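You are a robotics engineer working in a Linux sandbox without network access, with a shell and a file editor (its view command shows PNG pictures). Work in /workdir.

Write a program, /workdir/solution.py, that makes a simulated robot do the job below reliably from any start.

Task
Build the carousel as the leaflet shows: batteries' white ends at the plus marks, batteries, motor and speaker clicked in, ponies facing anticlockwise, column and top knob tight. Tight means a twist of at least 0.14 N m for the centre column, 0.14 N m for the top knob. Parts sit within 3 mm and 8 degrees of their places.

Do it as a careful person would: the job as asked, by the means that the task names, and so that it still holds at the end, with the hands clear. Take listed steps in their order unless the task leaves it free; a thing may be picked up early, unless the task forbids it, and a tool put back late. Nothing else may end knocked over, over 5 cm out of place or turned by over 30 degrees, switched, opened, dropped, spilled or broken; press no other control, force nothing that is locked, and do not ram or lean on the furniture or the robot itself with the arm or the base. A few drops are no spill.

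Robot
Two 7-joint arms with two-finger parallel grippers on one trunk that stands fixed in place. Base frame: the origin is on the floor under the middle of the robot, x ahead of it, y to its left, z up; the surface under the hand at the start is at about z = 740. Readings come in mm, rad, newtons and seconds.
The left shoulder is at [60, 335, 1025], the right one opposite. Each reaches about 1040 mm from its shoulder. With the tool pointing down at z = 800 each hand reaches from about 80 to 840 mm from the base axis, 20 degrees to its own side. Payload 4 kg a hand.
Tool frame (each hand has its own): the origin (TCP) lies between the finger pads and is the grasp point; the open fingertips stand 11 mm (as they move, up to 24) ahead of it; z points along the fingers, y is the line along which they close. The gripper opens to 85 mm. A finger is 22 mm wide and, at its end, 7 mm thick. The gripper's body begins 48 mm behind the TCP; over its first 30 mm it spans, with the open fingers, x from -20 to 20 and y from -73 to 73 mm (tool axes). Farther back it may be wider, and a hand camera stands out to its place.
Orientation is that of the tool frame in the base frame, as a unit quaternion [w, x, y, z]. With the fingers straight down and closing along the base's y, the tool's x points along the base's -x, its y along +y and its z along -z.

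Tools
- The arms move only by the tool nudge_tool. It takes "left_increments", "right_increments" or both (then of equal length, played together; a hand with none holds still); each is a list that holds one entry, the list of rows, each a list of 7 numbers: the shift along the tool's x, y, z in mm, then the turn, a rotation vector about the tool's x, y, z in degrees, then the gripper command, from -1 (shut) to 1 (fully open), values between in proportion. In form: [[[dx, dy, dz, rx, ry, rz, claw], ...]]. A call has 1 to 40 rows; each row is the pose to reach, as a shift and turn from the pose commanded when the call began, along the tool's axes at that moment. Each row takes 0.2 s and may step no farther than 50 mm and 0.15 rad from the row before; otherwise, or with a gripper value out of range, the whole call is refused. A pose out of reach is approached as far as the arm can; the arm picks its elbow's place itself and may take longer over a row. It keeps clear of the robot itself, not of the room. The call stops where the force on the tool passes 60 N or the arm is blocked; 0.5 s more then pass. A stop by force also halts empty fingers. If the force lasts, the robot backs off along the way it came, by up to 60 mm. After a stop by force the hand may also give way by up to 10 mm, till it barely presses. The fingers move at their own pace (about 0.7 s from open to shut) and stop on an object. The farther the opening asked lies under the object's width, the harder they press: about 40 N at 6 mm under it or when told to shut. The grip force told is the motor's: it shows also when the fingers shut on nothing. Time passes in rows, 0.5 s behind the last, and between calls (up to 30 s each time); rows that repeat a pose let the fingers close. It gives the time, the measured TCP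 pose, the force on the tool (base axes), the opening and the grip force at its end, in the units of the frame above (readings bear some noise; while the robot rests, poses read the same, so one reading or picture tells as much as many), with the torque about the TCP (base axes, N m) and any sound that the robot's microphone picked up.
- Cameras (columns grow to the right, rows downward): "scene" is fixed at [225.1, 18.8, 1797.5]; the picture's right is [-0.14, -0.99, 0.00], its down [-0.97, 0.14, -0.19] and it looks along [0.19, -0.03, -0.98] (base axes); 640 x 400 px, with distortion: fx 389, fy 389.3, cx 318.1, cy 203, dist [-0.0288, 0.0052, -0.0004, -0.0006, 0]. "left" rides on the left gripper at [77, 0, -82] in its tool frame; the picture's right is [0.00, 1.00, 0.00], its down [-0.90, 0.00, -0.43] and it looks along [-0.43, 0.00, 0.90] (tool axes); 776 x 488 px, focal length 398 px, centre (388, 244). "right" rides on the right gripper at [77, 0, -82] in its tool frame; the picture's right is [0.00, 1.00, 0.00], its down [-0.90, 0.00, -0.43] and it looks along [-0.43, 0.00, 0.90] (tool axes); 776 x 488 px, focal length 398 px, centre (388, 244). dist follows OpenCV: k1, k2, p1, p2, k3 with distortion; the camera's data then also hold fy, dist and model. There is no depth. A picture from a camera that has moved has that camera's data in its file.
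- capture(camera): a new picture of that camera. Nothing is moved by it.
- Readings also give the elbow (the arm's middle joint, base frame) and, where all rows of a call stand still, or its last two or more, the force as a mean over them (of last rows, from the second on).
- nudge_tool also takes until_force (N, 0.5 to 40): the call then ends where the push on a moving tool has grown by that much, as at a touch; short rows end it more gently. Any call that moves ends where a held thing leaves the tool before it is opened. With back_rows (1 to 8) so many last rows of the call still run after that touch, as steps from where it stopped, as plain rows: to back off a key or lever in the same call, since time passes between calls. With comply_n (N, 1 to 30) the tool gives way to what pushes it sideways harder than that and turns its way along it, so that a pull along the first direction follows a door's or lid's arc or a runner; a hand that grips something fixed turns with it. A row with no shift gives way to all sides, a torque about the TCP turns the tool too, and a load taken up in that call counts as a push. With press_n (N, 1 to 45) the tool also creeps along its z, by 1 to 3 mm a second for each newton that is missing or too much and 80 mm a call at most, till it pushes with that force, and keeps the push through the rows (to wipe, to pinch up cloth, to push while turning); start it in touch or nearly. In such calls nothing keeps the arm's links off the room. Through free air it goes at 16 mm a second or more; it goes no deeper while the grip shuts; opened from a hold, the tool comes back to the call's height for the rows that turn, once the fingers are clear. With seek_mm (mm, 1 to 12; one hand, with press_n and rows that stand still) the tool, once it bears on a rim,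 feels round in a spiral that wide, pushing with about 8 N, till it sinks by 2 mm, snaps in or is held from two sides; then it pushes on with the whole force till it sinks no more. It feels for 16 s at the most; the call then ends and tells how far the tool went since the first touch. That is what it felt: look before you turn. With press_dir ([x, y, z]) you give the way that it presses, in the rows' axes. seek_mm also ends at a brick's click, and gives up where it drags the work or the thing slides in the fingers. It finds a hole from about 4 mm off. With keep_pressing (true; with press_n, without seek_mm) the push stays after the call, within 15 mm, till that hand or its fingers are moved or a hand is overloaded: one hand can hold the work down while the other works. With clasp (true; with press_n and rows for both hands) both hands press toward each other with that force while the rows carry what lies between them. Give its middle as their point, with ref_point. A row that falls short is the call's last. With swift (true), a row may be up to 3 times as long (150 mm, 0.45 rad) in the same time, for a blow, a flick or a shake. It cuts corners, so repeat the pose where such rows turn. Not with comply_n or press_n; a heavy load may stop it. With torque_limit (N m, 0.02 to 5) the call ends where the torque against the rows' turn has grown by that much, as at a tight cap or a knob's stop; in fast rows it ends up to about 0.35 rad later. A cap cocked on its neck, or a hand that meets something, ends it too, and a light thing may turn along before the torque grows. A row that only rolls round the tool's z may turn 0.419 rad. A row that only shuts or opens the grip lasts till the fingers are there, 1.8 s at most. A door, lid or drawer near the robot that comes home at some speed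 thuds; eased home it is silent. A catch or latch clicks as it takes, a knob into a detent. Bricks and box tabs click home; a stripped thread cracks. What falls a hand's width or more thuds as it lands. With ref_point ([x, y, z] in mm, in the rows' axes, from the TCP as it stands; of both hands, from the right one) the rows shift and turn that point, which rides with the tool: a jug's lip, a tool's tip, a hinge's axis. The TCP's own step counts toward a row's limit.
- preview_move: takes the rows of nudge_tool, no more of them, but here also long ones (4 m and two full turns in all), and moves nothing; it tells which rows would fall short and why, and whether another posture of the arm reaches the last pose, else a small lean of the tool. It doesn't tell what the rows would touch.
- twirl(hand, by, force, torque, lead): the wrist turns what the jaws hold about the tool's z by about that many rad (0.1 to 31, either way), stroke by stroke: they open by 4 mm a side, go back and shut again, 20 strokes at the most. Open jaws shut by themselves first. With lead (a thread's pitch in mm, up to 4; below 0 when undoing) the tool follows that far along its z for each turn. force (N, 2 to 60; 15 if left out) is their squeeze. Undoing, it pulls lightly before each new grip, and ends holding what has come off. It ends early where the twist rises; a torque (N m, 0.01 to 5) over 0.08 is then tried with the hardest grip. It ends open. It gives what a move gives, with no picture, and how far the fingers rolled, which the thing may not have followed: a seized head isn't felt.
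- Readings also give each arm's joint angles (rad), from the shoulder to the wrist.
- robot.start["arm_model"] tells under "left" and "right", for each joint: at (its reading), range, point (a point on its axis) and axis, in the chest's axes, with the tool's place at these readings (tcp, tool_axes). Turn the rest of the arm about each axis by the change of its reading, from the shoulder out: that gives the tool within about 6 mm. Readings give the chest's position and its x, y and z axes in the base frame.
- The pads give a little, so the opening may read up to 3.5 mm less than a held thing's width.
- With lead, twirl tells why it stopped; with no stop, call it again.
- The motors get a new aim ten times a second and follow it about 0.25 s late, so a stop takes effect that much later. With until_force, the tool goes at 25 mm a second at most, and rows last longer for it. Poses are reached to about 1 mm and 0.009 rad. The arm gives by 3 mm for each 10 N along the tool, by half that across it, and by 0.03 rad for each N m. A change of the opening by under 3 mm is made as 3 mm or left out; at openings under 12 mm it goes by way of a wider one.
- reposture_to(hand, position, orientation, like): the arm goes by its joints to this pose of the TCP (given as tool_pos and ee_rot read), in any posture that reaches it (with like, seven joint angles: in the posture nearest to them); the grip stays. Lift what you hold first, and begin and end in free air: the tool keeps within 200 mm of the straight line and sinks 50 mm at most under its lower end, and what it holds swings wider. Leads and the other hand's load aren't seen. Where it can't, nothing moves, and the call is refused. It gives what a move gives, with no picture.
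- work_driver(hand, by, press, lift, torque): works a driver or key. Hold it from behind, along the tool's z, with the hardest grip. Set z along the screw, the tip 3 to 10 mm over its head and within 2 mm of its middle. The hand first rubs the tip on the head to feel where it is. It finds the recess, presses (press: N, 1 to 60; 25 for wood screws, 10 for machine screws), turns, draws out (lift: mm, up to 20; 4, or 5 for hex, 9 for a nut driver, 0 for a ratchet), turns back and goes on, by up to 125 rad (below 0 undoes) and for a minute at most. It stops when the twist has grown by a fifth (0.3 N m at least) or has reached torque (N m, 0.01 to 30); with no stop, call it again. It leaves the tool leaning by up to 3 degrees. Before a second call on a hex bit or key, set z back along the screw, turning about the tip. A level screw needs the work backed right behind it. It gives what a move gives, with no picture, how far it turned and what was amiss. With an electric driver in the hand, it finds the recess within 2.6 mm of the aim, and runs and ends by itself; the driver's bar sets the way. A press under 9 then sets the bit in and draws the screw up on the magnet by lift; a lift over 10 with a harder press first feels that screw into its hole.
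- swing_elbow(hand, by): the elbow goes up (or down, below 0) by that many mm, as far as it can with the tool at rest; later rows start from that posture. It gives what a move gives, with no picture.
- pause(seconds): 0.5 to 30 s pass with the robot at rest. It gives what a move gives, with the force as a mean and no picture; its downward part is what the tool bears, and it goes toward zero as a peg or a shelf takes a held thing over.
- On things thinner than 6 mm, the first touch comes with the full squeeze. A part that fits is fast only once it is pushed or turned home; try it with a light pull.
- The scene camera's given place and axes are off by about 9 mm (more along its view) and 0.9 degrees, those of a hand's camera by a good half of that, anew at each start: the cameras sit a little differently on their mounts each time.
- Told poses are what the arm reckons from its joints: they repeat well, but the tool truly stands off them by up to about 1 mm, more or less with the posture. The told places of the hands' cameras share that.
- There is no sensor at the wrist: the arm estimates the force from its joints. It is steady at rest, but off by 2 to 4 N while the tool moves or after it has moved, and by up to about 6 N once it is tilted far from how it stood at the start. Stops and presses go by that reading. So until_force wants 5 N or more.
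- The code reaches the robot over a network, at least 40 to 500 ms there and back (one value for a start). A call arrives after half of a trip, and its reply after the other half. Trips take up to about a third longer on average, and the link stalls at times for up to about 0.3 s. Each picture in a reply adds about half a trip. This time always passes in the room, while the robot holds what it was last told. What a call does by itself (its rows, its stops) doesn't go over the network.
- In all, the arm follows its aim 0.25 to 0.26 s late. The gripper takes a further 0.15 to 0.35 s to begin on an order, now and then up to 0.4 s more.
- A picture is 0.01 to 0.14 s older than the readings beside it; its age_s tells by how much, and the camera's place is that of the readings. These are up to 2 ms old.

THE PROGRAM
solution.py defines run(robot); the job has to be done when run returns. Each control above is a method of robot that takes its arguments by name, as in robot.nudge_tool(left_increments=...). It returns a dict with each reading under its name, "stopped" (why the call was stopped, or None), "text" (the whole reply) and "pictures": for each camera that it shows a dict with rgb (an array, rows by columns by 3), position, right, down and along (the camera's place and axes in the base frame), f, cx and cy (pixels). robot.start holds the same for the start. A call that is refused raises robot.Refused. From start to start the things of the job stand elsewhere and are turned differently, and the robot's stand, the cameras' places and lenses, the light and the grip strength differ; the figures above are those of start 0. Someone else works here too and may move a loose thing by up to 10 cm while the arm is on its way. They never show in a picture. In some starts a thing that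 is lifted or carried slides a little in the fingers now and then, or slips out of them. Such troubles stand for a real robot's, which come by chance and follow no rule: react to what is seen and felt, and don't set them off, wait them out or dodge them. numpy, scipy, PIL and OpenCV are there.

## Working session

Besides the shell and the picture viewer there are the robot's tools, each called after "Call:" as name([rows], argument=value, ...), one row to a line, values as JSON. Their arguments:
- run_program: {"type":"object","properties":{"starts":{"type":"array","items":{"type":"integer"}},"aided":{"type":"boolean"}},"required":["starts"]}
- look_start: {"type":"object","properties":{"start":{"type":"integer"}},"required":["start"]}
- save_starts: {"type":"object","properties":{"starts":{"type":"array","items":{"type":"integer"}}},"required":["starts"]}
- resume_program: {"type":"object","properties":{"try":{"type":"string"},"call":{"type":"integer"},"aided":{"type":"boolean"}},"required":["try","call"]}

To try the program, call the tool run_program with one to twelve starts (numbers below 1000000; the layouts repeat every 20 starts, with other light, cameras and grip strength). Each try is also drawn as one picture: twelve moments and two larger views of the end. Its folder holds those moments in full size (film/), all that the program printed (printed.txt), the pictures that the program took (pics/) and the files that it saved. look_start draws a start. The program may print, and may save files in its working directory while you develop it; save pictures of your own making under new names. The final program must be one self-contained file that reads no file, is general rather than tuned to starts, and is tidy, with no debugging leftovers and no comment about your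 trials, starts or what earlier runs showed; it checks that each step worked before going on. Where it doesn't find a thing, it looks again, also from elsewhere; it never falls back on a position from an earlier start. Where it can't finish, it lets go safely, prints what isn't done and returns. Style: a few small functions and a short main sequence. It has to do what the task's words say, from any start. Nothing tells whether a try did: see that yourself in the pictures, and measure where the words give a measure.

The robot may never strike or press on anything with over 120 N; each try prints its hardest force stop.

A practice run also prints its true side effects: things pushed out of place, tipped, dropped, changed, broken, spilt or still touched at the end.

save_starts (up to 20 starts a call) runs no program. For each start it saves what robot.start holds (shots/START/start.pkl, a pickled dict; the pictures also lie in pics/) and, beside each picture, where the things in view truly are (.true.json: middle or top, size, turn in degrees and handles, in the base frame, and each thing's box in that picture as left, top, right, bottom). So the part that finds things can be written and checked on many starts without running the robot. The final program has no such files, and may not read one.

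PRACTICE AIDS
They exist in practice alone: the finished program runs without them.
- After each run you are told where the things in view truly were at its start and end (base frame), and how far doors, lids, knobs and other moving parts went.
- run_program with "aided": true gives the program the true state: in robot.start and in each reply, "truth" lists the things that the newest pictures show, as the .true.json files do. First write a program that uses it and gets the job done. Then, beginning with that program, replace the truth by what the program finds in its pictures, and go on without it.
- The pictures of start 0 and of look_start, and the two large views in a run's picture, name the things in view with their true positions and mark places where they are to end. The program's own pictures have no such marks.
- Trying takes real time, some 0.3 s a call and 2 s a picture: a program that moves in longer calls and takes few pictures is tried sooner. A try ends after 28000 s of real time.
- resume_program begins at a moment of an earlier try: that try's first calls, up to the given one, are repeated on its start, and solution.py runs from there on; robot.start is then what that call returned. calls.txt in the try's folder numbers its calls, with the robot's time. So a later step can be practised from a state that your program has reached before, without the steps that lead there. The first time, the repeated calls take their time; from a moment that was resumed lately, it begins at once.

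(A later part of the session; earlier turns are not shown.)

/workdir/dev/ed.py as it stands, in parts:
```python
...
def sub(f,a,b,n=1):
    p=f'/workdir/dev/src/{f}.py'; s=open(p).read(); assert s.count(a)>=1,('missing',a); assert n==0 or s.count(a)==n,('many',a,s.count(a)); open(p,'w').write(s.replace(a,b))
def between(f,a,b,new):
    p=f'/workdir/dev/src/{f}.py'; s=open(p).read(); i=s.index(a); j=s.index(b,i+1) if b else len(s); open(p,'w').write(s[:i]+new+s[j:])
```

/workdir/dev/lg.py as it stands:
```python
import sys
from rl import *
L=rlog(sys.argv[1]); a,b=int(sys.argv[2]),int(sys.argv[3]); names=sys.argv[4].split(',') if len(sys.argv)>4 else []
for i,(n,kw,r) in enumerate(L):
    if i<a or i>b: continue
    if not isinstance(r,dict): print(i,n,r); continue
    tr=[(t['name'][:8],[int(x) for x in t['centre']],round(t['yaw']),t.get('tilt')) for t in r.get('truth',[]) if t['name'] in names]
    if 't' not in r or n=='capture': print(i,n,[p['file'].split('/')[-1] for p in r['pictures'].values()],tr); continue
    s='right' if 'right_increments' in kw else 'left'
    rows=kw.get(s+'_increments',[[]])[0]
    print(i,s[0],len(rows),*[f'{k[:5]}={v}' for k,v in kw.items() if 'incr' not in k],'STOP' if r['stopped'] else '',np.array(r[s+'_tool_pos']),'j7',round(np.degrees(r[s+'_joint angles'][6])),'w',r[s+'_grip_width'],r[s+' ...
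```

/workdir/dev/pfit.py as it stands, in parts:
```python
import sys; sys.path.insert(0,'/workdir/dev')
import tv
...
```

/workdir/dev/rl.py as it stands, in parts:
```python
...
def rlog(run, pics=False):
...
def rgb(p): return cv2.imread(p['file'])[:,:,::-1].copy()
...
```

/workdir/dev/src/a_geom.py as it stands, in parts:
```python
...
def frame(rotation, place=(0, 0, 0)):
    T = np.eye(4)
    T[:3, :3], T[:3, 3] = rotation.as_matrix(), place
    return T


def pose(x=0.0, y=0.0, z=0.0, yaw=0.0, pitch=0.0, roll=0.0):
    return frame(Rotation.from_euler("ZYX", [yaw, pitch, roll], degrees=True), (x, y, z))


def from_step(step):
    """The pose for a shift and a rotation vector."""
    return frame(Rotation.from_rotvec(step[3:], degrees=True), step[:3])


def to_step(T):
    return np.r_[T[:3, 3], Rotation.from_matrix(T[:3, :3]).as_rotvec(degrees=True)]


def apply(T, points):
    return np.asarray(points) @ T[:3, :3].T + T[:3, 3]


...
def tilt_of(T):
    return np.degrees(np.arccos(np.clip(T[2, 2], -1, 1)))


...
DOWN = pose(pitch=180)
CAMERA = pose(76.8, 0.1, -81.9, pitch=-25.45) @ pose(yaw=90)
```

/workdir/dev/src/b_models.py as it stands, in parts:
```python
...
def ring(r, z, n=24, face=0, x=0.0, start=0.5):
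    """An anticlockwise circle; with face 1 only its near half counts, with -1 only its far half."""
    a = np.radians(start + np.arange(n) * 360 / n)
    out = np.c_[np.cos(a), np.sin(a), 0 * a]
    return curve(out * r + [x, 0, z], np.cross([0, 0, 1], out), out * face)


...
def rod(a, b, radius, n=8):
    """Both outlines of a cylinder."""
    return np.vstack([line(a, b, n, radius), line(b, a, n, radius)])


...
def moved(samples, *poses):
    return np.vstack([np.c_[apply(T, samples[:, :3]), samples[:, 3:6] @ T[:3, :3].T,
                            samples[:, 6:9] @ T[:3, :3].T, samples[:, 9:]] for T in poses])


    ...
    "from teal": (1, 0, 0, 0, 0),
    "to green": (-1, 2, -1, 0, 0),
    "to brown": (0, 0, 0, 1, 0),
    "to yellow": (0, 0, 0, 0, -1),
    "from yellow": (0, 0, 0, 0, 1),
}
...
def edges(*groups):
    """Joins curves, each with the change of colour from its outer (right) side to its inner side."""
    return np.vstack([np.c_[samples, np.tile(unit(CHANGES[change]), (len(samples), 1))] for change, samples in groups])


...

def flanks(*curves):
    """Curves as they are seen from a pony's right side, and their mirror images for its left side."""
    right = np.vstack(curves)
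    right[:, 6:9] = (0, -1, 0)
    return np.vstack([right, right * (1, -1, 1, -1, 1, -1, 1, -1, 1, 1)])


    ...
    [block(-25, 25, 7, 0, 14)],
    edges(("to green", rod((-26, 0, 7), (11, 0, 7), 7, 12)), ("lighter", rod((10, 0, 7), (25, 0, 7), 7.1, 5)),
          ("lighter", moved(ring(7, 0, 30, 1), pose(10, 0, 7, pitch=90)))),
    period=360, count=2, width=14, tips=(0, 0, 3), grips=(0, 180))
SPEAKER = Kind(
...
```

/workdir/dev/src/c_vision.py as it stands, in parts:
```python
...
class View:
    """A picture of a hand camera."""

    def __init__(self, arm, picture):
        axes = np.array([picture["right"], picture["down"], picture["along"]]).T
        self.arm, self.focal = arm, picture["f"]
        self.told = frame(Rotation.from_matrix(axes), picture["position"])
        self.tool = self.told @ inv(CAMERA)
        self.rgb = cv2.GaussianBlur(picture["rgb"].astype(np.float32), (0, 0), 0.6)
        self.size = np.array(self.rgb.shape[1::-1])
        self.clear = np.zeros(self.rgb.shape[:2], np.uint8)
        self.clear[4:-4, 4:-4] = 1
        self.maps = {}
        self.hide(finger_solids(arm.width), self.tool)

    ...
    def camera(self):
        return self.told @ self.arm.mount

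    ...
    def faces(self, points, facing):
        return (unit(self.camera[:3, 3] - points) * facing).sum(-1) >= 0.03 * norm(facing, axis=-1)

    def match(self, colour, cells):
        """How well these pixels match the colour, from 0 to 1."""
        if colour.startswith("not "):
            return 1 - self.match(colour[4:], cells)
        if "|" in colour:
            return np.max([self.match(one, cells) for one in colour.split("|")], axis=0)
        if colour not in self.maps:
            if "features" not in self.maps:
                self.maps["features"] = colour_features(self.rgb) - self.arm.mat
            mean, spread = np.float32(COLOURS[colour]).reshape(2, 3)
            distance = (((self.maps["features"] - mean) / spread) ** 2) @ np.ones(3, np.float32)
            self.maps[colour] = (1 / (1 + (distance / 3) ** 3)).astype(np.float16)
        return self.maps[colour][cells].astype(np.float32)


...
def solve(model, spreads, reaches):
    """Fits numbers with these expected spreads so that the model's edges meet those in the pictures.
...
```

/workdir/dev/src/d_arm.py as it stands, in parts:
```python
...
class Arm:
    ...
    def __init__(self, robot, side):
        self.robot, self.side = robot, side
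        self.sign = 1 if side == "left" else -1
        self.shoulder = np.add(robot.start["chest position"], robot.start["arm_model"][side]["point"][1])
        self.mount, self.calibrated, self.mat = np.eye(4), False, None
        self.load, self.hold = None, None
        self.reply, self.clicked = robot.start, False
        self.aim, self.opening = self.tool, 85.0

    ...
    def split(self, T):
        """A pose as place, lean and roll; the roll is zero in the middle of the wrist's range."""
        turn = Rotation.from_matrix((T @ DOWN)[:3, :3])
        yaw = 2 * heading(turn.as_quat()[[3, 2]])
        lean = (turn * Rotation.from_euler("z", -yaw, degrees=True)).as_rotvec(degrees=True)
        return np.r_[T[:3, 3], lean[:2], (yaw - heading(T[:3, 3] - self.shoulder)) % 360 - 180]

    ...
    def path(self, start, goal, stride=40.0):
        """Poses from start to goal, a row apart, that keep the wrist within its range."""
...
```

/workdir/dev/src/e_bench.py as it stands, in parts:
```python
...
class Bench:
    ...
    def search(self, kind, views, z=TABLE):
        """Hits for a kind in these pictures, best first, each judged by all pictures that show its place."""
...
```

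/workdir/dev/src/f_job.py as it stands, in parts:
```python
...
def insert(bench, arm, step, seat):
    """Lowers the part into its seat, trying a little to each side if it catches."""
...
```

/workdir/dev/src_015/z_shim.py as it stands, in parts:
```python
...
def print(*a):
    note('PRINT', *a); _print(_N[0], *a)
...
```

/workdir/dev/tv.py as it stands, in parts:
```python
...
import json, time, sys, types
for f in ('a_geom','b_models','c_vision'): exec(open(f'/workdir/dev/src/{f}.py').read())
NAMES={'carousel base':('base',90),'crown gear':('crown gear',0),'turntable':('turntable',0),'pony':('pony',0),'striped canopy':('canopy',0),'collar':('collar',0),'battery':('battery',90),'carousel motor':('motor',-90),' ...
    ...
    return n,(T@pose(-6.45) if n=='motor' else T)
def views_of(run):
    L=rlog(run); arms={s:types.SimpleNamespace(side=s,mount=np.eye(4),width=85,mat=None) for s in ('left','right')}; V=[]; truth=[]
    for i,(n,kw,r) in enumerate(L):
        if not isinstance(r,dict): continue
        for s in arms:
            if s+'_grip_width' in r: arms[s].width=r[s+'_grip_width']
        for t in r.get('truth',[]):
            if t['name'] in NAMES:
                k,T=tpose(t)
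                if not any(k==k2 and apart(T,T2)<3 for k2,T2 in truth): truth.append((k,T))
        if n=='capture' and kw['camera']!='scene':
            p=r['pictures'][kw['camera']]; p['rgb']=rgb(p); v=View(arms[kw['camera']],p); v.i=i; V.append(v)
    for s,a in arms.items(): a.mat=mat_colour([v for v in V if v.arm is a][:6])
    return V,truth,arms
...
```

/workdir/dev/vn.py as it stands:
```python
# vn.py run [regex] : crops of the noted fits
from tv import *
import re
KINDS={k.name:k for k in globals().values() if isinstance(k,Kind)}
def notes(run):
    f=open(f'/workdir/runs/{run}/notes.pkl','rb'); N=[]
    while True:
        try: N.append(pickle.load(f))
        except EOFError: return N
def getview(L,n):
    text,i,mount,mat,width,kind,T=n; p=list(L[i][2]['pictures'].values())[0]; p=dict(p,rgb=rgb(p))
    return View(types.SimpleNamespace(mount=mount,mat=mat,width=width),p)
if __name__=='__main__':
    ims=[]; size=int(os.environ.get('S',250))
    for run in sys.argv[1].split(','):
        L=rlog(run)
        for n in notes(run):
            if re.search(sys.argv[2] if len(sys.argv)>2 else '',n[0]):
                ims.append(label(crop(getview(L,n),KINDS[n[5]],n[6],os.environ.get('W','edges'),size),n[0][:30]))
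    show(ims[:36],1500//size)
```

View /tmp/a.png

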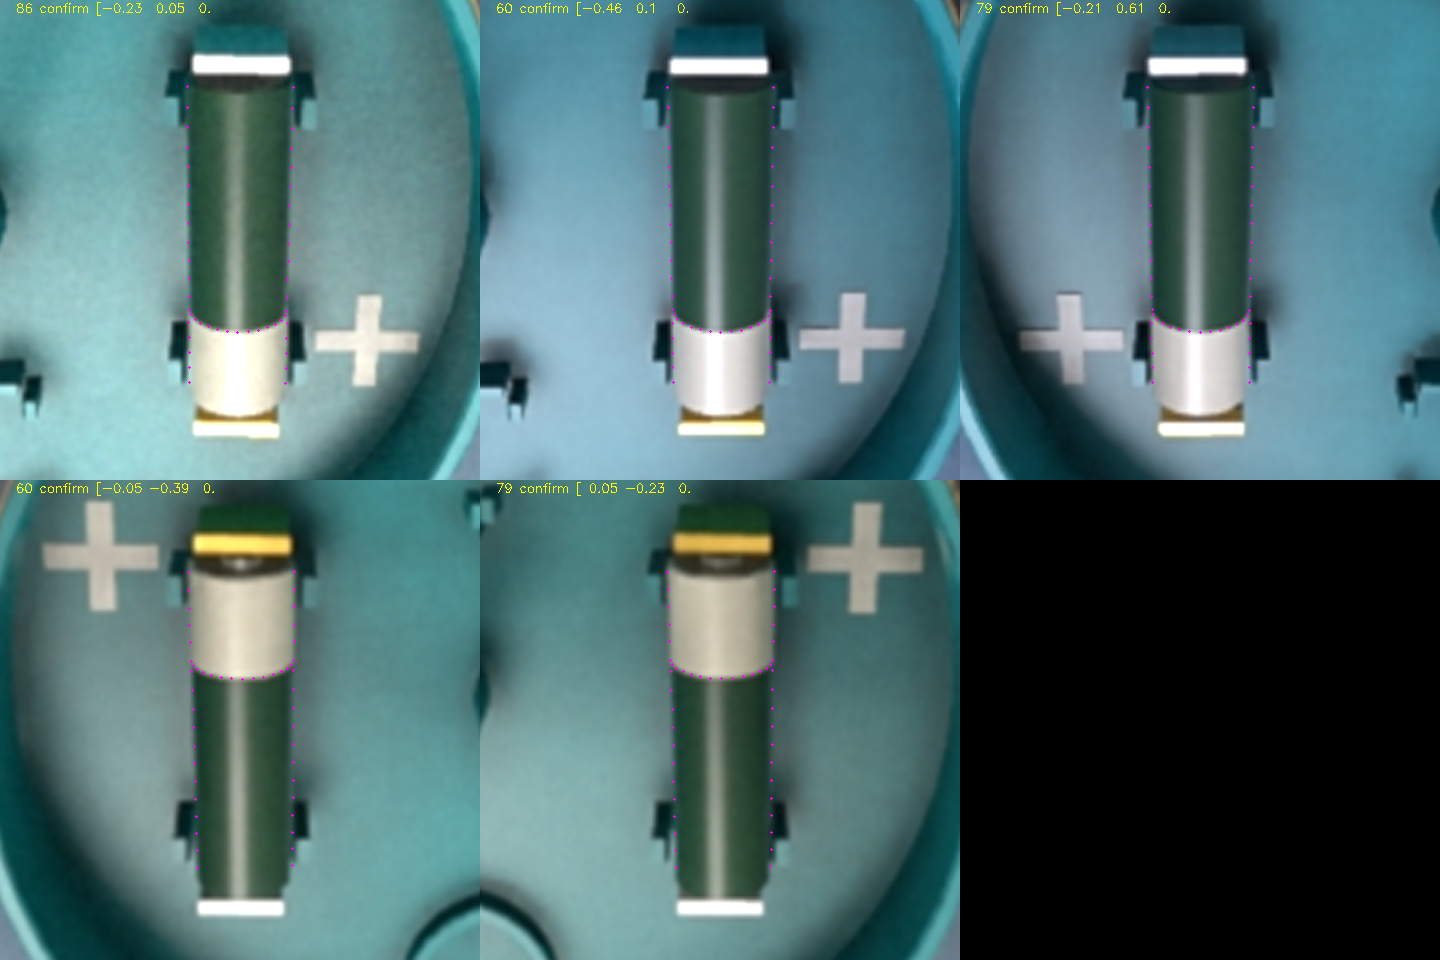

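```bash
cd /workdir/dev; cat > /tmp/bt.py <<'E'
import sys; sys.path.insert(0,'/workdir/dev')
from vn import *
def arc(x,up,facing):
    r=ring(7,0,24,start=7.5); r=moved(r,pose(x,0,7,pitch=90 if x>0 else -90))
    r=r[(r[:,2]-7)*up>4]; r[:,6:9]=(facing,0,0); return r
for run in sorted(glob.glob('/workdir/runs/020_*'))+sorted(glob.glob('/workdir/runs/016_*')):
    run=run.split('/')[-1]; L=rlog(run)
    for n in notes(run):
        if n[5]!='battery': continue
        v=getview(L,n); T=n[6]; out=[]
        for x,ch in ((25,'lighter'),(-25,'to green')):
            s=np.sign(x)
            for up in (1,-1):
                E=edges((ch,arc(x,up,-s*up)))
                if not v.faces(*np.split(moved(E,T)[:,[0,1,2,6,7,8]],2,axis=1)).any(): out.append('      -     '); continue
                d,sh=solve(lambda p:[(v,moved(E,T@pose(p[0])))],[5],(6,3,2)); out.append(f'{x+d[0]:6.2f}({sh:.2f})')
        tr=[t for t in L[n[1]][2]['truth'] if t['name']=='battery']; t=min(tr,key=lambda t:norm(t['centre'][:2]-T[:2,3]))
        print(run,n[0][:18],*out,apply(inv(T),t['centre']).round(1),'camx',round(apply(inv(T),v.camera[:3,3])[0]))
E
python /tmp/bt.py
```

```text
020_start0   43 sight battery       -       23.46(0.41) -25.00(0.00)       -      [0.2 0.4 7. ] camx 71
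020_start0   51 hold battery        -       23.65(0.55) -25.18(0.01)       -      [0.3 0.3 6.1] camx 72
020_start0   60 confirm [ 0.1       -       25.87(0.58) -26.93(0.07)       -      [ 1.  -0.   7.2] camx 71
020_start0   63 sight battery  25.50(0.37)       -            -      -24.81(0.01) [0.  0.1 7. ] camx -76
020_start0   77 sight battery       -       22.46(0.50) -25.00(0.00)       -      [-0.6 -0.   7. ] camx 72
020_start0   85 hold battery        -       23.51(0.64) -25.04(0.01)       -      [-0.4 -0.4  6.8] camx 72
020_start0   94 confirm [0.17       -       25.80(0.57) -27.16(0.33)       -      [0.7 0.5 7.2] camx 71
020_start2   44 sight battery       -       23.53(0.38) -25.00(0.00)       -      [0.4 1.3 7. ] camx 72
020_start2   77 sight battery       -       22.98(0.25) -25.00(0.00)       -      [0.9 1.6 7. ] camx 75
020_start2   85 hold battery        -       23.49(0.63) -24.94(0.01)       -      [-2.8  1.2  6.7] camx 72
020_start2   94 confirm [ 0.2       -       25.56(0.56) -27.23(0.24)       -      [-1.7  1.6  7.2] camx 74
020_start2   97 sight battery       -       23.57(0.71) -25.00(0.00)       -      [ 0.5 -0.9  7. ] camx 82
020_start2  105 hold battery        -       23.31(0.41) -25.22(0.03)       -      [-3.4  1.2  6.1] camx 85
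020_start2  114 confirm [0.17       -       24.67(0.47) -26.56(0.23)       -      [-1.5  2.   7.2] camx 84
020_start4   43 sight battery       -       23.75(0.54) -25.00(0.00)       -      [0.1 0.3 7. ] camx 80
020_start4   51 hold battery        -       24.36(0.63) -25.00(0.00)       -      [2.8 0.3 9.7] camx 84
020_start4   60 confirm [-0.0       -       25.64(0.59) -27.14(0.13)       -      [0.4 1.2 7.2] camx 81
020_start4   62 sight battery       -       23.69(0.73) -25.00(0.00)       -      [-0.3  1.3  7. ] camx 80
020_start4   70 hold battery        -       24.39(0.60) -25.82(0.01)       -      [ 2.7 -0.1  9.8] camx 84
020_start4   79 confirm [ 0.0       -       25.68(0.58) -27.43(0.15)       -      [1.7 0.6 7.2] camx 80
020_start5   43 sight battery  25.13(0.36)       -            -      -24.65(0.01) [ 0.6 -1.4  7. ] camx -84
020_start5   51 hold battery   22.38(0.52)       -            -      -24.69(0.00) [-0.9 -0.2  7.5] camx -82
020_start5   60 confirm [-0.4  25.30(0.44)       -            -      -25.00(0.00) [-1.2 -0.   7.2] camx -80
020_start5   62 sight battery  24.98(0.66)       -            -      -24.56(0.17) [ 1. -1.  7.] camx -81
020_start5   70 hold battery   24.84(0.27)       -            -      -24.24(0.02) [-1.6 -0.2  7.9] camx -81
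020_start5   79 confirm [-0.2  25.33(0.44)       -            -      -25.00(0.00) [-1.6 -0.6  7.2] camx -80
020_start6   69 sight battery  25.27(0.41)       -            -      -25.00(0.00) [-0.1 -0.2  7. ] camx -78
020_start6   77 hold battery   25.28(0.13)       -            -      -24.44(0.00) [0.2 0.2 6.8] camx -78
020_start6   86 confirm [-0.2  25.20(0.46)       -            -      -25.00(0.00) [ 0.5 -0.4  7.2] camx -78
020_start6   88 sight battery  25.11(0.31)       -            -      -25.00(0.00) [-0.6  0.   7. ] camx -58
020_start6   96 hold battery   23.04(0.28)       -            -      -25.00(0.00) [0.5 0.2 7.5] camx -50
020_start6  101 hold battery   22.23(0.13)       -            -      -25.17(0.07) [-0.4  0.4  7.5] camx -51
020_start7   43 sight battery       -       23.65(0.54) -25.00(0.00)       -      [-0.2 -0.4  7. ] camx 83
020_start7   51 hold battery        -       23.81(0.54) -25.39(0.05)       -      [0.8 0.5 6.9] camx 81
020_start7   58 confirm [-0.3       -       26.05(0.56) -26.77(0.04)       -      [0.8 1.  8.2] camx 81
020_start7   60 sight battery       -       23.82(0.59) -25.00(0.00)       -      [ 0.  -0.3  7. ] camx 81
020_start7   68 hold battery        -       23.76(0.64) -25.16(0.05)       -      [-0.1  0.3  6.8] camx 80
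020_start7   77 confirm [-0.0       -       25.71(0.59) -27.03(0.05)       -      [0.5 0.5 7.2] camx 79
016_start1   44 sight battery       -       23.70(0.47) -25.00(0.00)       -      [-0.6  0.4  7. ] camx 80
016_start1   52 hold battery        -       23.69(0.64) -24.81(0.00)       -      [ 0.1 -0.6  6.9] camx 81
016_start1   61 confirm [-0.1       -       26.34(0.68) -27.36(0.35)       -      [-0.9  0.   7.2] camx 77
016_start1   63 sight battery       -       23.71(0.69) -25.00(0.00)       -      [0.1 1.2 7. ] camx 78
016_start1   71 hold battery        -       23.60(0.63) -25.00(0.00)       -      [ 0.1 -0.5  7. ] camx 79
016_start1   80 confirm [ 0.1       -       26.14(0.62) -27.59(0.40)       -      [ 0.  -0.1  7.2] camx 79
016_start3   44 sight battery       -       23.36(0.40) -25.00(0.00)       -      [0.3 0.7 7. ] camx 82
016_start3   52 hold battery        -       23.71(0.64) -25.00(0.00)       -      [0.9 0.2 7.5] camx 82
016_start3   61 confirm [-0.1       -       26.09(0.69) -27.57(0.11)       -      [-0.3  0.4  7.2] camx 81
016_start3   64 sight battery       -       23.76(0.42) -25.00(0.00)       -      [ 0.8 -0.5  7. ] camx 79
016_start3   72 hold battery        -       23.87(0.63) -25.02(0.02)       -      [0.6 0.4 7.9] camx 80
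016_start3   79 confirm [-0.2       -       26.33(0.68) -27.56(0.41)       -      [0.7 0.5 7.2] camx 79
016_start4   43 sight battery       -       22.41(0.29) -25.00(0.00)       -      [0.2 0.4 7. ] camx 83
016_start4   51 hold battery        -       24.25(0.54) -25.96(0.02)       -      [2.4 0.4 9.5] camx 83
016_start4   60 confirm [-0.0       -       26.26(0.67) -27.94(0.11)       -      [0.9 0.8 7.2] camx 80
016_start4   62 sight battery       -       23.84(0.65) -25.00(0.00)       -      [0.1 1.5 7. ] camx 82
016_start4   70 hold battery        -       24.23(0.55) -25.00(0.00)       -      [2.8 0.5 9.3] camx 83
016_start4   79 confirm [-0.0       -       26.43(0.64) -27.88(0.34)       -      [1.5 0.9 7.2] camx 82
```

```bash
cd /workdir/dev; cat > /tmp/c.py <<'E'
import sys; sys.path.insert(0,'/workdir/dev')
from vn import *
for run in sorted(glob.glob('/workdir/runs/020_*')):
    run=run.split('/')[-1]; L=rlog(run); r=L[0][2]
    for s in ('left','right'):
        tool=frame(Rotation.from_quat(np.roll(r[s+'_ee_rot'],-1)),r[s+'_tool_pos']); p=r['pictures'][s]
        told=frame(Rotation.from_matrix(np.array([p['right'],p['down'],p['along']]).T),p['position'])
        print(run,s,to_step(inv(CAMERA)@inv(tool)@told),p['f'],p['cx'],p['cy'])
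E
python /tmp/c.py; python lg.py 020_start4 43 56 battery | cut -c1-200; grep calib ../runs/020*/notes.txt;  python lg.py 020_start2 80 90 battery,'carousel base' | cut -c1-230;
```

```text
020_start0 left [ 0.1   0.18  0.09  0.11 -0.02  0.06] 398.5 388.0 244.0
020_start0 right [0.1  0.26 0.07 0.17 0.01 0.02] 398.5 388.0 244.0
020_start2 left [-0.8  -0.15  6.13 -0.1  -0.01 -0.02] 398.5 388.0 244.0
020_start2 right [-0.6   0.22  0.16 -0.02  0.03 -0.11] 398.5 388.0 244.0
020_start4 left [-0.2  -0.34  3.27  0.01 -0.09 -0.02] 398.5 388.0 244.0
020_start4 right [-0.1  -0.31  0.18 -0.01 -0.09  0.05] 398.5 388.0 244.0
020_start5 left [-0.06 -0.35 -0.11 -0.05  0.06  0.04] 398.5 388.0 244.0
020_start5 right [-0.5  -0.18  0.14  0.01  0.01 -0.  ] 398.5 388.0 244.0
020_start6 left [ 0.5  -0.   -0.22 -0.04  0.03 -0.02] 398.5 388.0 244.0
020_start6 right [ 0.32 -0.21  0.45 -0.07  0.04  0.04] 398.5 388.0 244.0
020_start7 left [-0.1   0.03 -0.15 -0.03 -0.11 -0.03] 398.5 388.0 244.0
020_start7 right [-0.41 -0.13  0.27 -0.07 -0.08  0.05] 398.5 388.0 244.0
43 capture ['056_left.png'] [('battery', [357, 189, 747], -147, 0), ('battery', [474, 15, 747], -161, 0)]
44 l 1  [354.7 190.  824.6] j7 42 w 27.5 0.1 F [-0.3, -0.3, -0.3] M 0.04 ('battery', [357, 189, 747], -147, 0) ('battery', [474, 15, 747], -161, 0)
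45 l 4  [356.2 189.  783.5] j7 45 w 27.5 0.0 F [-1.4, 0.4, -1.4] M 0.3 ('battery', [357, 189, 747], -147, 0) ('battery', [474, 15, 747], -161, 0)
46 l 5 until=10  [356.5 189.  768. ] j7 45 w 27.5 0.1 F [-0.7, -0.2, -1.3] M 0.13 ('battery', [357, 189, 747], -147, 0) ('battery', [474, 15, 747], -161, 0)
47 l 1  [356.8 188.6 767.7] j7 45 w 14.1 32.7 F [-1.4, 0.2, -2.0] M 0.07 ('battery', [358, 189, 747], -148, 1) ('battery', [474, 15, 747], -161, 0)
48 l 3  [357.  188.4 790.2] j7 44 w 14.1 32.5 F [-1.0, -0.5, -2.5] M 0.01 ('battery', [358, 189, 770], -148, 1) ('battery', [474, 15, 747], -161, 0)
49 l 1  [356.4 189.1 807.1] j7 43 w 14.1 32.6 F [-0.5, 0.9, -1.3] M 0.09 ('battery', [357, 189, 787], -148, 1) ('battery', [474, 15, 747], -161, 0)
50 l 11  [587.4 192.7 802. ] j7 6 w 14.1 33.0 F [-0.5, -1.4, -1.4] M 0.17 ('battery', [588, 193, 782], -91, 1) ('battery', [474, 15, 747], -161, 0)
51 capture ['066_left.png'] [('battery', [588, 193, 782], -91, 1), ('battery', [474, 15, 747], -161, 0)]
52 l 3  [586.6 194.1 790. ] j7 5 w 14.1 32.4 F [-0.8, -1.3, -1.9] M -0.05 ('battery', [588, 195, 770], -90, 1) ('battery', [474, 15, 747], -161, 0)
53 l 9 until=6 STOP [587.1 194.9 778.5] j7 5 w 14.1 33.0 F [-0.9, -0.5, -2.7] M -0.03 ('battery', [588, 196, 759], -90, 1) ('battery', [474, 15, 747], -161, 0)
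54 l 13 until=24  [588.2 195.  772.4] j7 6 w 13.6 33.1 F [-5.2, 1.1, 17.3] M -0.11 ('battery', [589, 196, 754], -90, 5) ('battery', [474, 15, 747], -161, 0)
55 l 1  [588.1 195.2 772.7] j7 6 w 13.6 32.9 F [0.2, -1.7, -0.7] M -0.04 ('battery', [588, 196, 755], -90, 5) ('battery', [474, 15, 747], -161, 0)
56 l 1  [588.  195.2 772.6] j7 6 w 18.4 0.1 F [0.2, -1.3, -1.7] M -0.05 ('battery', [588, 196, 755], -90, 6) ('battery', [474, 15, 747], -161, 0)
../runs/020_start0/notes.txt:  30 calib right base [ 2.13  1.4  -0.91 -0.18 -0.33  0.08] 0.93
../runs/020_start0/notes.txt:  39 calib left turntable [1.49 4.05 3.47 0.85 0.09 0.1 ] 0.98
../runs/020_start2/notes.txt:  30 calib right canopy [-1.71  0.84  6.6  -0.4  -0.01 -0.79] 0.91
../runs/020_start2/notes.txt:  39 calib left turntable [ -7.17   6.02 -17.26  -0.06  -0.35  -0.13] 0.98
../runs/020_start4/notes.txt:  30 calib right canopy [-3.25  0.79 -1.85 -0.32 -0.37 -0.3 ] 0.98
../runs/020_start4/notes.txt:  39 calib left base [  4.15   0.18 -15.48  -0.08  -0.5   -0.01] 0.92
../runs/020_start5/notes.txt:  30 calib right canopy [ 2.18 -2.19  6.13  0.01  0.21 -0.05] 0.98
../runs/020_start5/notes.txt:  39 calib left turntable [ 1.39 -2.03 -4.98 -0.34 -0.53 -0.23] 0.98
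../runs/020_start6/notes.txt:  30 calib right canopy [-2.28 -0.29  5.82  0.32  0.2  -0.  ] 0.97
../runs/020_start6/notes.txt:  39 calib left base [ 0.79 -0.72 -2.36 -0.76 -0.51 -0.31] 0.91
../runs/020_start7/notes.txt:  30 calib right canopy [-4.96 -1.36 -3.25  0.13 -0.27 -0.11] 0.97
../runs/020_start7/notes.txt:  39 calib left base [ 0.39 -0.49 -7.54  0.3   0.23 -0.37] 0.92
80 r 5 until=10  [ 527.5 -281.3  767. ] j7 35 w 28.4 0.1 F [0.3, 1.1, -0.1] M 0.13 ('carousel', [614, -86, 768], -92, 0) ('battery', [438, 69, 747], 85, 0) ('battery', [526, -280, 747], 176, 101)
81 r 1  [ 527.6 -281.4  767.3] j7 35 w 14.0 23.4 F [0.5, 1.1, 0.2] M 0.13 ('carousel', [614, -86, 768], -92, 0) ('battery', [438, 69, 747], 85, 0) ('battery', [527, -280, 747], 177, 105)
82 r 3  [ 527.6 -281.3  789.5] j7 36 w 14.0 24.0 F [0.6, -0.7, -2.0] M 0.04 ('carousel', [614, -86, 768], -92, 0) ('battery', [438, 69, 747], 85, 0) ('battery', [528, -281, 769], 177, 105)
83 r 2  [ 527.1 -281.1  837.9] j7 39 w 14.0 24.4 F [1.2, 0.1, -0.6] M 0.09 ('carousel', [614, -86, 768], -92, 0) ('battery', [438, 69, 747], 85, 0) ('battery', [527, -280, 817], 177, 105)
84 r 18  [616.  -44.1 801.3] j7 -46 w 14.0 23.8 F [-0.1, -0.4, -0.5] M 0.18 ('carousel', [614, -86, 768], -92, 0) ('battery', [438, 69, 747], 85, 0) ('battery', [615, -43, 780], 90, 105)
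85 capture ['105_right.png'] [('carousel', [614, -86, 768], -92, 0), ('battery', [438, 69, 747], 85, 0), ('battery', [615, -43, 781], 90, 105)]
86 r 3  [615.6 -43.1 790.6] j7 -47 w 14.0 23.7 F [1.5, -0.9, -1.3] M 0.16 ('carousel', [614, -86, 768], -92, 0) ('battery', [438, 69, 747], 85, 0) ('battery', [614, -42, 770], 89, 105)
87 r 9 until=6 STOP [616.2 -43.5 780.1] j7 -47 w 14.0 23.8 F [0.8, 1.3, 0.3] M 0.25 ('carousel', [614, -86, 768], -91, 0) ('battery', [438, 69, 747], 85, 0) ('battery', [615, -43, 759], 89, 105)
88 r 13 until=24  [616.6 -43.5 774.3] j7 -47 w 14.0 24.1 F [-1.4, -1.5, 15.5] M 0.17 ('carousel', [614, -86, 768], -92, 0) ('battery', [438, 69, 747], 85, 0) ('battery', [615, -43, 755], 90, 102)
89 r 1  [616.6 -43.6 774.8] j7 -47 w 13.6 23.7 F [2.8, 1.3, -1.4] M 0.23 ('carousel', [614, -86, 768], -91, 0) ('battery', [438, 69, 747], 85, 0) ('battery', [615, -43, 755], 89, 102)
90 r 1  [616.7 -43.5 774.8] j7 -47 w 17.6 0.1 F [1.7, 0.8, -0.4] M 0.26 ('carousel', [614, -86, 768], -91, 0) ('battery', [438, 69, 747], 85, 0) ('battery', [615, -43, 755], 90, 103)
```

```bash
cd /workdir/dev; rm -rf src_020; cp -r src src_020; cat ed.py; cat > /tmp/e.py <<'E'
import sys; sys.path.insert(0,'/workdir/dev')
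from ed import *
sub('a_geom','CAMERA = pose(76.8, 0.1, -81.9, pitch=-25.45) @ pose(yaw=90)\n','')
sub('c_vision','''    """A picture of a hand camera."""
''','''    """A picture of a hand camera. The camera's told place is steadier than the tool's, so it gives that too."""
''')
sub('c_vision','''        self.tool = self.told @ inv(CAMERA)
''','''        arm.brackets.append(to_step(inv(arm.tool) @ self.told))
        self.tool = self.told @ inv(from_step(np.mean(arm.brackets, axis=0)))
''')
sub('d_arm','self.mount, self.calibrated, self.mat = np.eye(4), False, None','self.brackets, self.mount, self.calibrated, self.mat = [], np.eye(4), False, None')
sub('c_vision','''        if colour not in self.maps:
''','''        if colour == "glare":
            return np.clip((self.rgb[cells][..., :2].min(-1) - 232) / 12, 0, 1)
        if colour not in self.maps:
''')
sub('b_models','    "to green": (-1, 2, -1, 0, 0),\n','')
sub('b_models','    "to yellow": (0, 0, 0, 0, -1),\n','    "to green": (0, 0, 0, 0, -1),\n    "to yellow": (0, 0, 0, 0, -1),\n')
E
python /tmp/e.py; cat > /tmp/e2.py <<'E'
import re
s=open('/workdir/dev/tv.py').read()
s=s.replace("def views_of(run):",'''def told_of(p): return frame(Rotation.from_matrix(np.array([p['right'],p['down'],p['along']]).T),p['position'])
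def brackets(L):
    B={'left':[],'right':[]}
    for n,kw,r in L:
        if not isinstance(r,dict): continue
        if 'left_tool_pos' in r: last=r
        for s,p in r['pictures'].items():
            if s in B: B[s].append(to_step(inv(frame(Rotation.from_quat(np.roll(last[s+'_ee_rot'],-1)),last[s+'_tool_pos']))@told_of(p)))
    return {s:from_step(np.mean(b,0)) for s,b in B.items()}
def mkview(arm,p,B):
    arm.brackets=[]; arm.tool=told_of(p)@inv(B); return View(arm,p)
def views_of(run):''')
s=s.replace("v=View(arms[kw['camera']],p)","v=mkview(arms[kw['camera']],p,B[kw['camera']])").replace("V=[]; truth=[]","V=[]; truth=[]; B=brackets(L)")
open('/workdir/dev/tv.py','w').write(s)
s=open('/workdir/dev/vn.py').read()
s=s.replace("    return View(types.SimpleNamespace(mount=mount,mat=mat,width=width),p)","    if 'B' not in L[0][1]: L[0][1]['B']=brackets(L)\n    return mkview(types.SimpleNamespace(mount=mount,mat=mat,width=width),p,L[0][1]['B'][L[i][1]['camera']])")
open('/workdir/dev/vn.py','w').write(s)
E
python /tmp/e2.py; python /tmp/bt.py | grep -v confirm
```

```text
import re
def sub(f,a,b,n=1):
    p=f'/workdir/dev/src/{f}.py'; s=open(p).read(); assert s.count(a)>=1,('missing',a); assert n==0 or s.count(a)==n,('many',a,s.count(a)); open(p,'w').write(s.replace(a,b))
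def between(f,a,b,new):
    p=f'/workdir/dev/src/{f}.py'; s=open(p).read(); i=s.index(a); j=s.index(b,i+1) if b else len(s); open(p,'w').write(s[:i]+new+s[j:])
020_start0   43 sight battery       -       23.46(0.41) -25.00(0.00)       -      [0.2 0.4 7. ] camx 71
020_start0   51 hold battery        -       23.65(0.55) -24.69(0.02)       -      [0.3 0.3 6.1] camx 72
020_start0   63 sight battery  25.50(0.37)       -            -      -24.67(0.65) [0.  0.1 7. ] camx -76
020_start0   77 sight battery       -       22.46(0.50) -25.00(0.00)       -      [-0.6 -0.   7. ] camx 72
020_start0   85 hold battery        -       23.51(0.64) -25.00(0.00)       -      [-0.4 -0.4  6.8] camx 72
020_start2   44 sight battery       -       23.53(0.38) -25.00(0.00)       -      [0.4 1.3 7. ] camx 72
020_start2   77 sight battery       -       22.98(0.25) -25.00(0.00)       -      [0.9 1.6 7. ] camx 75
020_start2   85 hold battery        -       23.49(0.63) -25.00(0.00)       -      [-2.8  1.2  6.7] camx 72
020_start2   97 sight battery       -       23.57(0.71) -25.00(0.00)       -      [ 0.5 -0.9  7. ] camx 82
020_start2  105 hold battery        -       23.31(0.41) -25.00(0.00)       -      [-3.4  1.2  6.1] camx 85
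020_start4   43 sight battery       -       23.75(0.54) -25.00(0.00)       -      [0.1 0.3 7. ] camx 80
020_start4   51 hold battery        -       24.36(0.63) -25.00(0.00)       -      [2.8 0.3 9.7] camx 84
020_start4   62 sight battery       -       23.69(0.73) -25.00(0.00)       -      [-0.3  1.3  7. ] camx 80
020_start4   70 hold battery        -       24.39(0.60) -25.00(0.00)       -      [ 2.7 -0.1  9.8] camx 84
020_start5   43 sight battery  25.13(0.36)       -            -      -24.43(0.72) [ 0.6 -1.4  7. ] camx -84
020_start5   51 hold battery   22.38(0.52)       -            -      -24.46(0.56) [-0.9 -0.2  7.5] camx -82
020_start5   62 sight battery  24.98(0.66)       -            -      -24.44(0.72) [ 1. -1.  7.] camx -81
020_start5   70 hold battery   24.84(0.27)       -            -      -24.70(0.56) [-1.6 -0.2  7.9] camx -81
020_start6   69 sight battery  25.27(0.41)       -            -      -24.59(0.71) [-0.1 -0.2  7. ] camx -78
020_start6   77 hold battery   25.28(0.13)       -            -      -24.73(0.67) [0.2 0.2 6.8] camx -78
020_start6   88 sight battery  25.11(0.31)       -            -      -24.77(0.28) [-0.6  0.   7. ] camx -58
020_start6   96 hold battery   23.04(0.28)       -            -      -25.16(0.38) [0.5 0.2 7.5] camx -50
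020_start6  101 hold battery   22.23(0.13)       -            -      -25.16(0.40) [-0.4  0.4  7.5] camx -51
020_start7   43 sight battery       -       23.65(0.54) -25.00(0.00)       -      [-0.2 -0.4  7. ] camx 83
020_start7   51 hold battery        -       23.81(0.54) -25.00(0.00)       -      [0.8 0.5 6.9] camx 81
020_start7   60 sight battery       -       23.82(0.59) -25.00(0.00)       -      [ 0.  -0.3  7. ] camx 81
020_start7   68 hold battery        -       23.76(0.64) -25.00(0.00)       -      [-0.1  0.3  6.8] camx 80
016_start1   44 sight battery       -       23.70(0.47) -25.00(0.00)       -      [-0.6  0.4  7. ] camx 80
016_start1   52 hold battery        -       23.69(0.64) -25.00(0.00)       -      [ 0.1 -0.6  6.9] camx 81
016_start1   63 sight battery       -       23.71(0.69) -25.00(0.00)       -      [0.1 1.2 7. ] camx 78
016_start1   71 hold battery        -       23.60(0.63) -24.60(0.01)       -      [ 0.1 -0.5  7. ] camx 79
016_start3   44 sight battery       -       23.36(0.40) -25.00(0.00)       -      [0.3 0.7 7. ] camx 82
016_start3   52 hold battery        -       23.71(0.64) -25.00(0.00)       -      [0.9 0.2 7.5] camx 82
016_start3   64 sight battery       -       23.76(0.42) -25.00(0.00)       -      [ 0.8 -0.5  7. ] camx 79
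016_start3   72 hold battery        -       23.87(0.63) -25.00(0.00)       -      [0.6 0.4 7.9] camx 80
016_start4   43 sight battery       -       22.41(0.29) -25.00(0.00)       -      [0.2 0.4 7. ] camx 83
016_start4   51 hold battery        -       24.25(0.54) -25.00(0.00)       -      [2.4 0.4 9.5] camx 83
016_start4   62 sight battery       -       23.84(0.65) -25.00(0.00)       -      [0.1 1.5 7. ] camx 82
016_start4   70 hold battery        -       24.23(0.55) -25.00(0.00)       -      [2.8 0.5 9.3] camx 83
```

```bash
cd /workdir/dev; sed -i 's/pitch=90 if x>0 else -90/pitch=-90*up*np.sign(x)/' /tmp/bt.py; python /tmp/bt.py | grep -v "confirm\|016_"
```

```text
020_start0   43 sight battery       -       23.46(0.41) -24.35(0.69)       -      [0.2 0.4 7. ] camx 71
020_start0   51 hold battery        -       23.65(0.55) -25.08(0.36)       -      [0.3 0.3 6.1] camx 72
020_start0   63 sight battery  23.89(0.73)       -            -      -24.67(0.65) [0.  0.1 7. ] camx -76
020_start0   77 sight battery       -       22.46(0.50) -24.49(0.66)       -      [-0.6 -0.   7. ] camx 72
020_start0   85 hold battery        -       23.51(0.64) -24.54(0.33)       -      [-0.4 -0.4  6.8] camx 72
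020_start2   44 sight battery       -       23.53(0.38) -24.39(0.71)       -      [0.4 1.3 7. ] camx 72
020_start2   77 sight battery       -       22.98(0.25) -24.34(0.71)       -      [0.9 1.6 7. ] camx 75
020_start2   85 hold battery        -       23.49(0.63) -24.68(0.22)       -      [-2.8  1.2  6.7] camx 72
020_start2   97 sight battery       -       23.57(0.71) -24.51(0.67)       -      [ 0.5 -0.9  7. ] camx 82
020_start2  105 hold battery        -       23.31(0.41) -24.62(0.20)       -      [-3.4  1.2  6.1] camx 85
020_start4   43 sight battery       -       23.75(0.54) -24.53(0.70)       -      [0.1 0.3 7. ] camx 80
020_start4   51 hold battery        -       24.36(0.63) -25.82(0.72)       -      [2.8 0.3 9.7] camx 84
020_start4   62 sight battery       -       23.69(0.73) -24.49(0.67)       -      [-0.3  1.3  7. ] camx 80
020_start4   70 hold battery        -       24.39(0.60) -25.50(0.66)       -      [ 2.7 -0.1  9.8] camx 84
020_start5   43 sight battery  23.68(0.73)       -            -      -24.43(0.72) [ 0.6 -1.4  7. ] camx -84
020_start5   51 hold battery   23.53(0.73)       -            -      -24.46(0.56) [-0.9 -0.2  7.5] camx -82
020_start5   62 sight battery  23.59(0.73)       -            -      -24.44(0.72) [ 1. -1.  7.] camx -81
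020_start5   70 hold battery   23.61(0.72)       -            -      -24.70(0.56) [-1.6 -0.2  7.9] camx -81
020_start6   69 sight battery  23.90(0.73)       -            -      -24.59(0.71) [-0.1 -0.2  7. ] camx -78
020_start6   77 hold battery   23.83(0.73)       -            -      -24.73(0.67) [0.2 0.2 6.8] camx -78
020_start6   88 sight battery  23.86(0.73)       -            -      -24.77(0.28) [-0.6  0.   7. ] camx -58
020_start6   96 hold battery   23.64(0.60)       -            -      -25.16(0.38) [0.5 0.2 7.5] camx -50
020_start6  101 hold battery   24.73(0.15)       -            -      -25.16(0.40) [-0.4  0.4  7.5] camx -51
020_start7   43 sight battery       -       23.65(0.54) -24.58(0.72)       -      [-0.2 -0.4  7. ] camx 83
020_start7   51 hold battery        -       23.81(0.54) -25.15(0.71)       -      [0.8 0.5 6.9] camx 81
020_start7   60 sight battery       -       23.82(0.59) -24.53(0.72)       -      [ 0.  -0.3  7. ] camx 81
020_start7   68 hold battery        -       23.76(0.64) -24.79(0.73)       -      [-0.1  0.3  6.8] camx 80
```

```bash
cd /workdir/dev; cat > /tmp/e.py <<'E'
import sys; sys.path.insert(0,'/workdir/dev')
from ed import *
sub('b_models','''def flanks(*curves):''','''def cell_end(x):
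    """The outline of a battery's end: its upper arc if it faces away, else its lower arc."""
    arc = ring(7, 0, 24, start=7.5)
    arc = arc[arc[:, 0] > 4]
    arc[:, 6:9] = (0, 0, 1)
    return moved(arc, pose(x, 0, 7, pitch=90), pose(x, 0, 7, pitch=-90))


def flanks(*curves):''')
between('b_models','''    edges(("to green", rod((-26''','''    period=360, count=2''','''    edges(("to green", np.vstack([rod((-26, 0, 7), (11, 0, 7), 7, 12), moved(cell_end(24.8), pose(yaw=180))])),
          ("lighter", np.vstack([rod((10, 0, 7), (24, 0, 7), 7.1, 5), cell_end(23.45)])),
          ("lighter", moved(ring(7, 0, 30, 1), pose(9.75, 0, 7, pitch=90)))),
''')
E
python /tmp/e.py; cat > t_hold.py <<'E'
# refits the held parts with given spreads; prints steps from the nominal grip
from vn import *
spreads0=eval(sys.argv[2]); pat=sys.argv[3] if len(sys.argv)>3 else ''
R={}
for run in sorted(sum([glob.glob('/workdir/runs/'+g) for g in sys.argv[1].split(',')],[])):
    run=run.split('/')[-1]; L=rlog(run); N=notes(run)
    for j,n in enumerate(N):
        if ' hold ' not in n[0] or not re.search(pat,n[0]): continue
        kind=KINDS[n[5]]; v=getview(L,n)
        seen=[m for m in N[:j] if ' sight ' in m[0] and m[5]==n[5]][-1]; side=L[n[1]][1]['camera']
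        g=next(r for _,kw,r in L[seen[1]:] if isinstance(r,dict) and r.get(side+'_grasp_force',0)>10)
        hold=inv(frame(Rotation.from_quat(np.roll(g[side+'_ee_rot'],-1)),g[side+'_tool_pos']))@seen[6]
        held=lambda s: pose(z=19)@from_step(s)@pose(z=-19)@hold
        sp=np.array(spreads0)*(1,1,1,1,1,kind.period>0)
        s,share=solve(lambda s:[(v,moved(kind.edges,v.tool@held(s)))],sp,(8,5,3,2,1.5))
        T=v.tool@held(s); t=min([t for t in L[n[1]][2]['truth'] if NAMES.get(t['name'],[0])[0]==n[5]] or [dict(centre=[0,0,0],tilt=0)],key=lambda t:norm(t['centre'][:2]-T[:2,3]))
        R.setdefault(n[5],[]).append((run,n[1],s,share,tilt_of(T),t['tilt'],(t['centre']-apply(T,(0,0,kind.height/2)))@v.tool[:3,:3]))
for k,rows in R.items():
    print(k,'median',np.median([r[2] for r in rows],0),'sd',1.5*np.median(abs(np.array([r[2] for r in rows])-np.median([r[2] for r in rows],0)),0),'share',np.percentile([r[3] for r in rows],[0,50]))
    if pat:
        for r in rows: print('   ',r[0],r[1],r[2],'%.2f tilt %.1f'%r[3:5],r[5],r[6].round(1))
E
python t_hold.py '020_*,016_*' '(3,0.7,3,1,6,8)' ; python t_hold.py '020_*' '(3,0.7,3,1,6,8)' 'battery|pony'
```

```text
battery median [ 0.45  0.22 -0.16 -0.01 -0.18  0.01] sd [0.35 0.74 0.7  0.03 0.31 0.57] share [0.63 0.71]
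speaker median [-0.43  0.37  0.91 -0.02 -1.79  0.  ] sd [0.15 0.66 0.38 0.11 0.11 0.  ] share [0.65 0.75]
motor median [ 1.86  0.   -2.54 -0.04  1.56 -0.29] sd [0.35 0.19 0.25 0.08 0.41 0.67] share [0.79 0.81]
crown gear median [ 0.43  0.07 -0.9   0.04  0.07  0.22] sd [0.57 0.65 0.68 0.3  0.31 1.7 ] share [0.54 0.63]
turntable median [-0.21 -0.02  0.32 -0.15  0.02 -0.02] sd [0.34 0.39 0.19 0.08 0.07 0.08] share [0.78 0.84]
centre column median [ 0.43  0.08 -0.85  0.01  0.11  0.  ] sd [0.42 0.17 0.16 0.4  0.17 0.  ] share [0.66 0.72]
pony median [ 0.8   0.2  -0.46  0.19 -0.73  0.8 ] sd [0.54 0.31 0.51 0.2  0.56 0.59] share [0.78 0.86]
canopy median [-0.06 -0.08  0.45 -0.04 -0.12 -0.03] sd [0.13 0.8  0.35 0.12 0.07 0.08] share [0.89 0.9 ]
collar median [-0.84  0.93  0.08  0.06  1.41  0.  ] sd [0.2  0.35 0.05 0.07 1.93 0.  ] share [0.47 0.59]
top knob median [ 2.27 -0.15 -4.58 -0.01 -1.55  0.  ] sd [0.36 0.4  0.74 0.12 1.57 0.  ] share [0.32 0.36]
battery median [ 0.45  0.34 -0.17 -0.01 -0.25 -0.12] sd [0.43 0.73 0.94 0.03 0.4  0.81] share [0.63 0.7 ]
    020_start0 51 [ 0.65  0.59 -0.17 -0.02 -0.25 -0.12] 0.67 tilt 0.7 1 [ 0.1 -0.7  1. ]
    020_start0 85 [ 0.45  0.18  0.11 -0.01 -0.25 -0.15] 0.71 tilt 0.6 3 [-0.2 -0.1 -0.4]
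    020_start2 85 [ 0.51  1.19  0.82 -0.06 -0.61 -1.67] 0.64 tilt 0.4 105 [-2.4 -2.2 -0.4]
    020_start2 105 [ 0.3   0.73  1.34 -0.07 -1.15 -1.73] 0.63 tilt 1.1 1 [-2.3 -2.2 -0. ]
    020_start4 51 [ 0.73  0.14 -1.15 -0.01 -0.14  0.44] 0.73 tilt 0.1 1 [ 0.3 -0.4  0.6]
    020_start4 70 [ 0.48  0.38 -0.83 -0.02  0.08  0.08] 0.70 tilt 0.5 1 [ 0.1 -0.2  0.5]
    020_start5 51 [-1.03  0.87  0.45 -0.03  0.02  0.01] 0.82 tilt 0.4 1 [ 1.6 -0.4 -0.9]
    020_start5 70 [-0.96  0.83 -0.16 -0.03  0.32  0.49] 0.81 tilt 0.5 2 [ 1.7 -0.6 -0.7]
    020_start6 77 [-0.09 -0.91 -0.06  0.04 -0.45  0.2 ] 0.87 tilt 1.3 1 [-0.1  0.2  0.2]
    020_start6 96 [ 0.94 -0.28 -1.2   0.03  0.71 -0.33] 0.65 tilt 1.4 1 [-1.2  0.3  0.7]
    020_start6 101 [ 0.16 -0.2  -1.11  0.02  6.07  0.45] 0.64 tilt 6.6 7 [-0.5  0.4  0.9]
    020_start7 51 [ 0.29  0.34 -0.41 -0.01 -0.5  -0.83] 0.67 tilt 0.6 1 [ 0.1 -0.6  0.9]
    020_start7 68 [ 0.83 -0.33 -0.58  0.02 -0.29 -0.65] 0.74 tilt 0.2 2 [-0.6 -0.4  0.5]
pony median [ 1.05  0.3  -0.72  0.21 -0.76  0.85] sd [0.37 0.31 0.38 0.16 0.65 0.29] share [0.78 0.87]
    020_start0 271 [ 1.04  0.36 -0.15 -0.17 -0.74  1.82] 0.85 tilt 0.7 0 [-0.9 -0.1 -0.3]
    020_start0 288 [ 0.74  0.16 -0.32  0.27 -0.36  0.79] 0.85 tilt 0.2 0 [-0.5 -0.4  0. ]
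    020_start0 305 [ 1.17  0.3  -0.36  0.11 -1.36  1.19] 0.86 tilt 1.5 0 [-0.7 -0.6  0.4]
    020_start0 322 [ 0.63  0.96 -0.21  0.26 -1.    1.22] 0.87 tilt 0.9 0 [ 0.3 -0.4 -0.1]
    020_start2 240 [ 2.38  1.19 -0.96  0.22 -2.05 -1.58] 0.81 tilt 1.8 0 [-3.1 -1.9  1.5]
    020_start2 259 [ 0.44  0.08 -0.01  0.21 -0.27  0.98] 0.90 tilt 0.5 1 [-1.7  0.6 -0.1]
    020_start2 276 [ 0.62  0.   -0.49  0.12  0.    0.81] 0.90 tilt 0.3 1 [-0.6 -1.3  0.4]
    020_start2 294 [ 1.07  0.87 -0.82  0.35 -1.53  0.92] 0.86 tilt 1.5 0 [-1.8 -2.1  0.5]
    020_start2 311 [ 1.06  1.35 -0.99  0.48 -0.73  6.88] 0.78 tilt 0.5 0 [-0.2 -1.9  0. ]
    020_start2 329 [ 1.98  0.91  1.7   0.53 -4.02  7.06] 0.89 tilt 3.6 2 [-2.5 -1.3  1. ]
    020_start4 211 [ 1.19  0.28 -0.79 -0.11 -0.78  1.4 ] 0.88 tilt 0.7 0 [-1.9  1.1  0.8]
    020_start4 228 [ 1.3   0.3  -0.85  0.19 -1.25  0.93] 0.91 tilt 0.7 1 [-1.5 -0.7  1.2]
    020_start4 245 [ 0.71  0.5  -0.25  0.25 -0.21  0.75] 0.88 tilt 0.2 0 [-0.3 -0.5  0.1]
    020_start4 262 [ 0.8  -0.1  -0.65  0.21 -1.23  0.77] 0.91 tilt 0.9 1 [1.1 0.  0.7]
    020_start4 279 [ 1.01  0.44 -0.8   0.1  -0.66  0.74] 0.92 tilt 0.4 0 [-0.1  1.3  1.3]
    020_start4 297 [ 1.06 -0.06 -1.25 -0.12 -0.58 -1.61] 0.84 tilt 0.8 0 [-1.6 -1.6  1.3]
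    020_start7 253 [ 0.29  0.15 -0.46  0.32 -0.99  0.53] 0.93 tilt 1.4 0 [-1.   0.8  0.8]
    020_start7 271 [ 1.12 -0.11 -0.95 -0.03 -0.74  1.11] 0.82 tilt 0.6 0 [-2.1  1.   1. ]
    020_start7 288 [ 1.04  0.68 -0.66  0.25 -0.75  0.8 ] 0.84 tilt 1.2 1 [-1.5  0.1  0.2]
    020_start7 305 [ 1.25  0.39 -1.   -0.18 -1.37  0.89] 0.84 tilt 1.0 1 [-1.8 -0.4  0.5]
    020_start7 322 [ 1.36  0.2  -0.77  0.26 -1.35  0.77] 0.93 tilt 1.6 0 [-0.9  0.   0.8]
    020_start7 339 [ 0.8   0.28 -0.8   0.1  -0.56  0.31] 0.89 tilt 0.8 0 [-1.1  0.1  0.9]
```

```bash
cd /workdir/dev; S=370 python vn.py 020_start7,020_start2 'hold (speaker|motor|crown|collar|top)|sight top'
```

```text
(no output)
```

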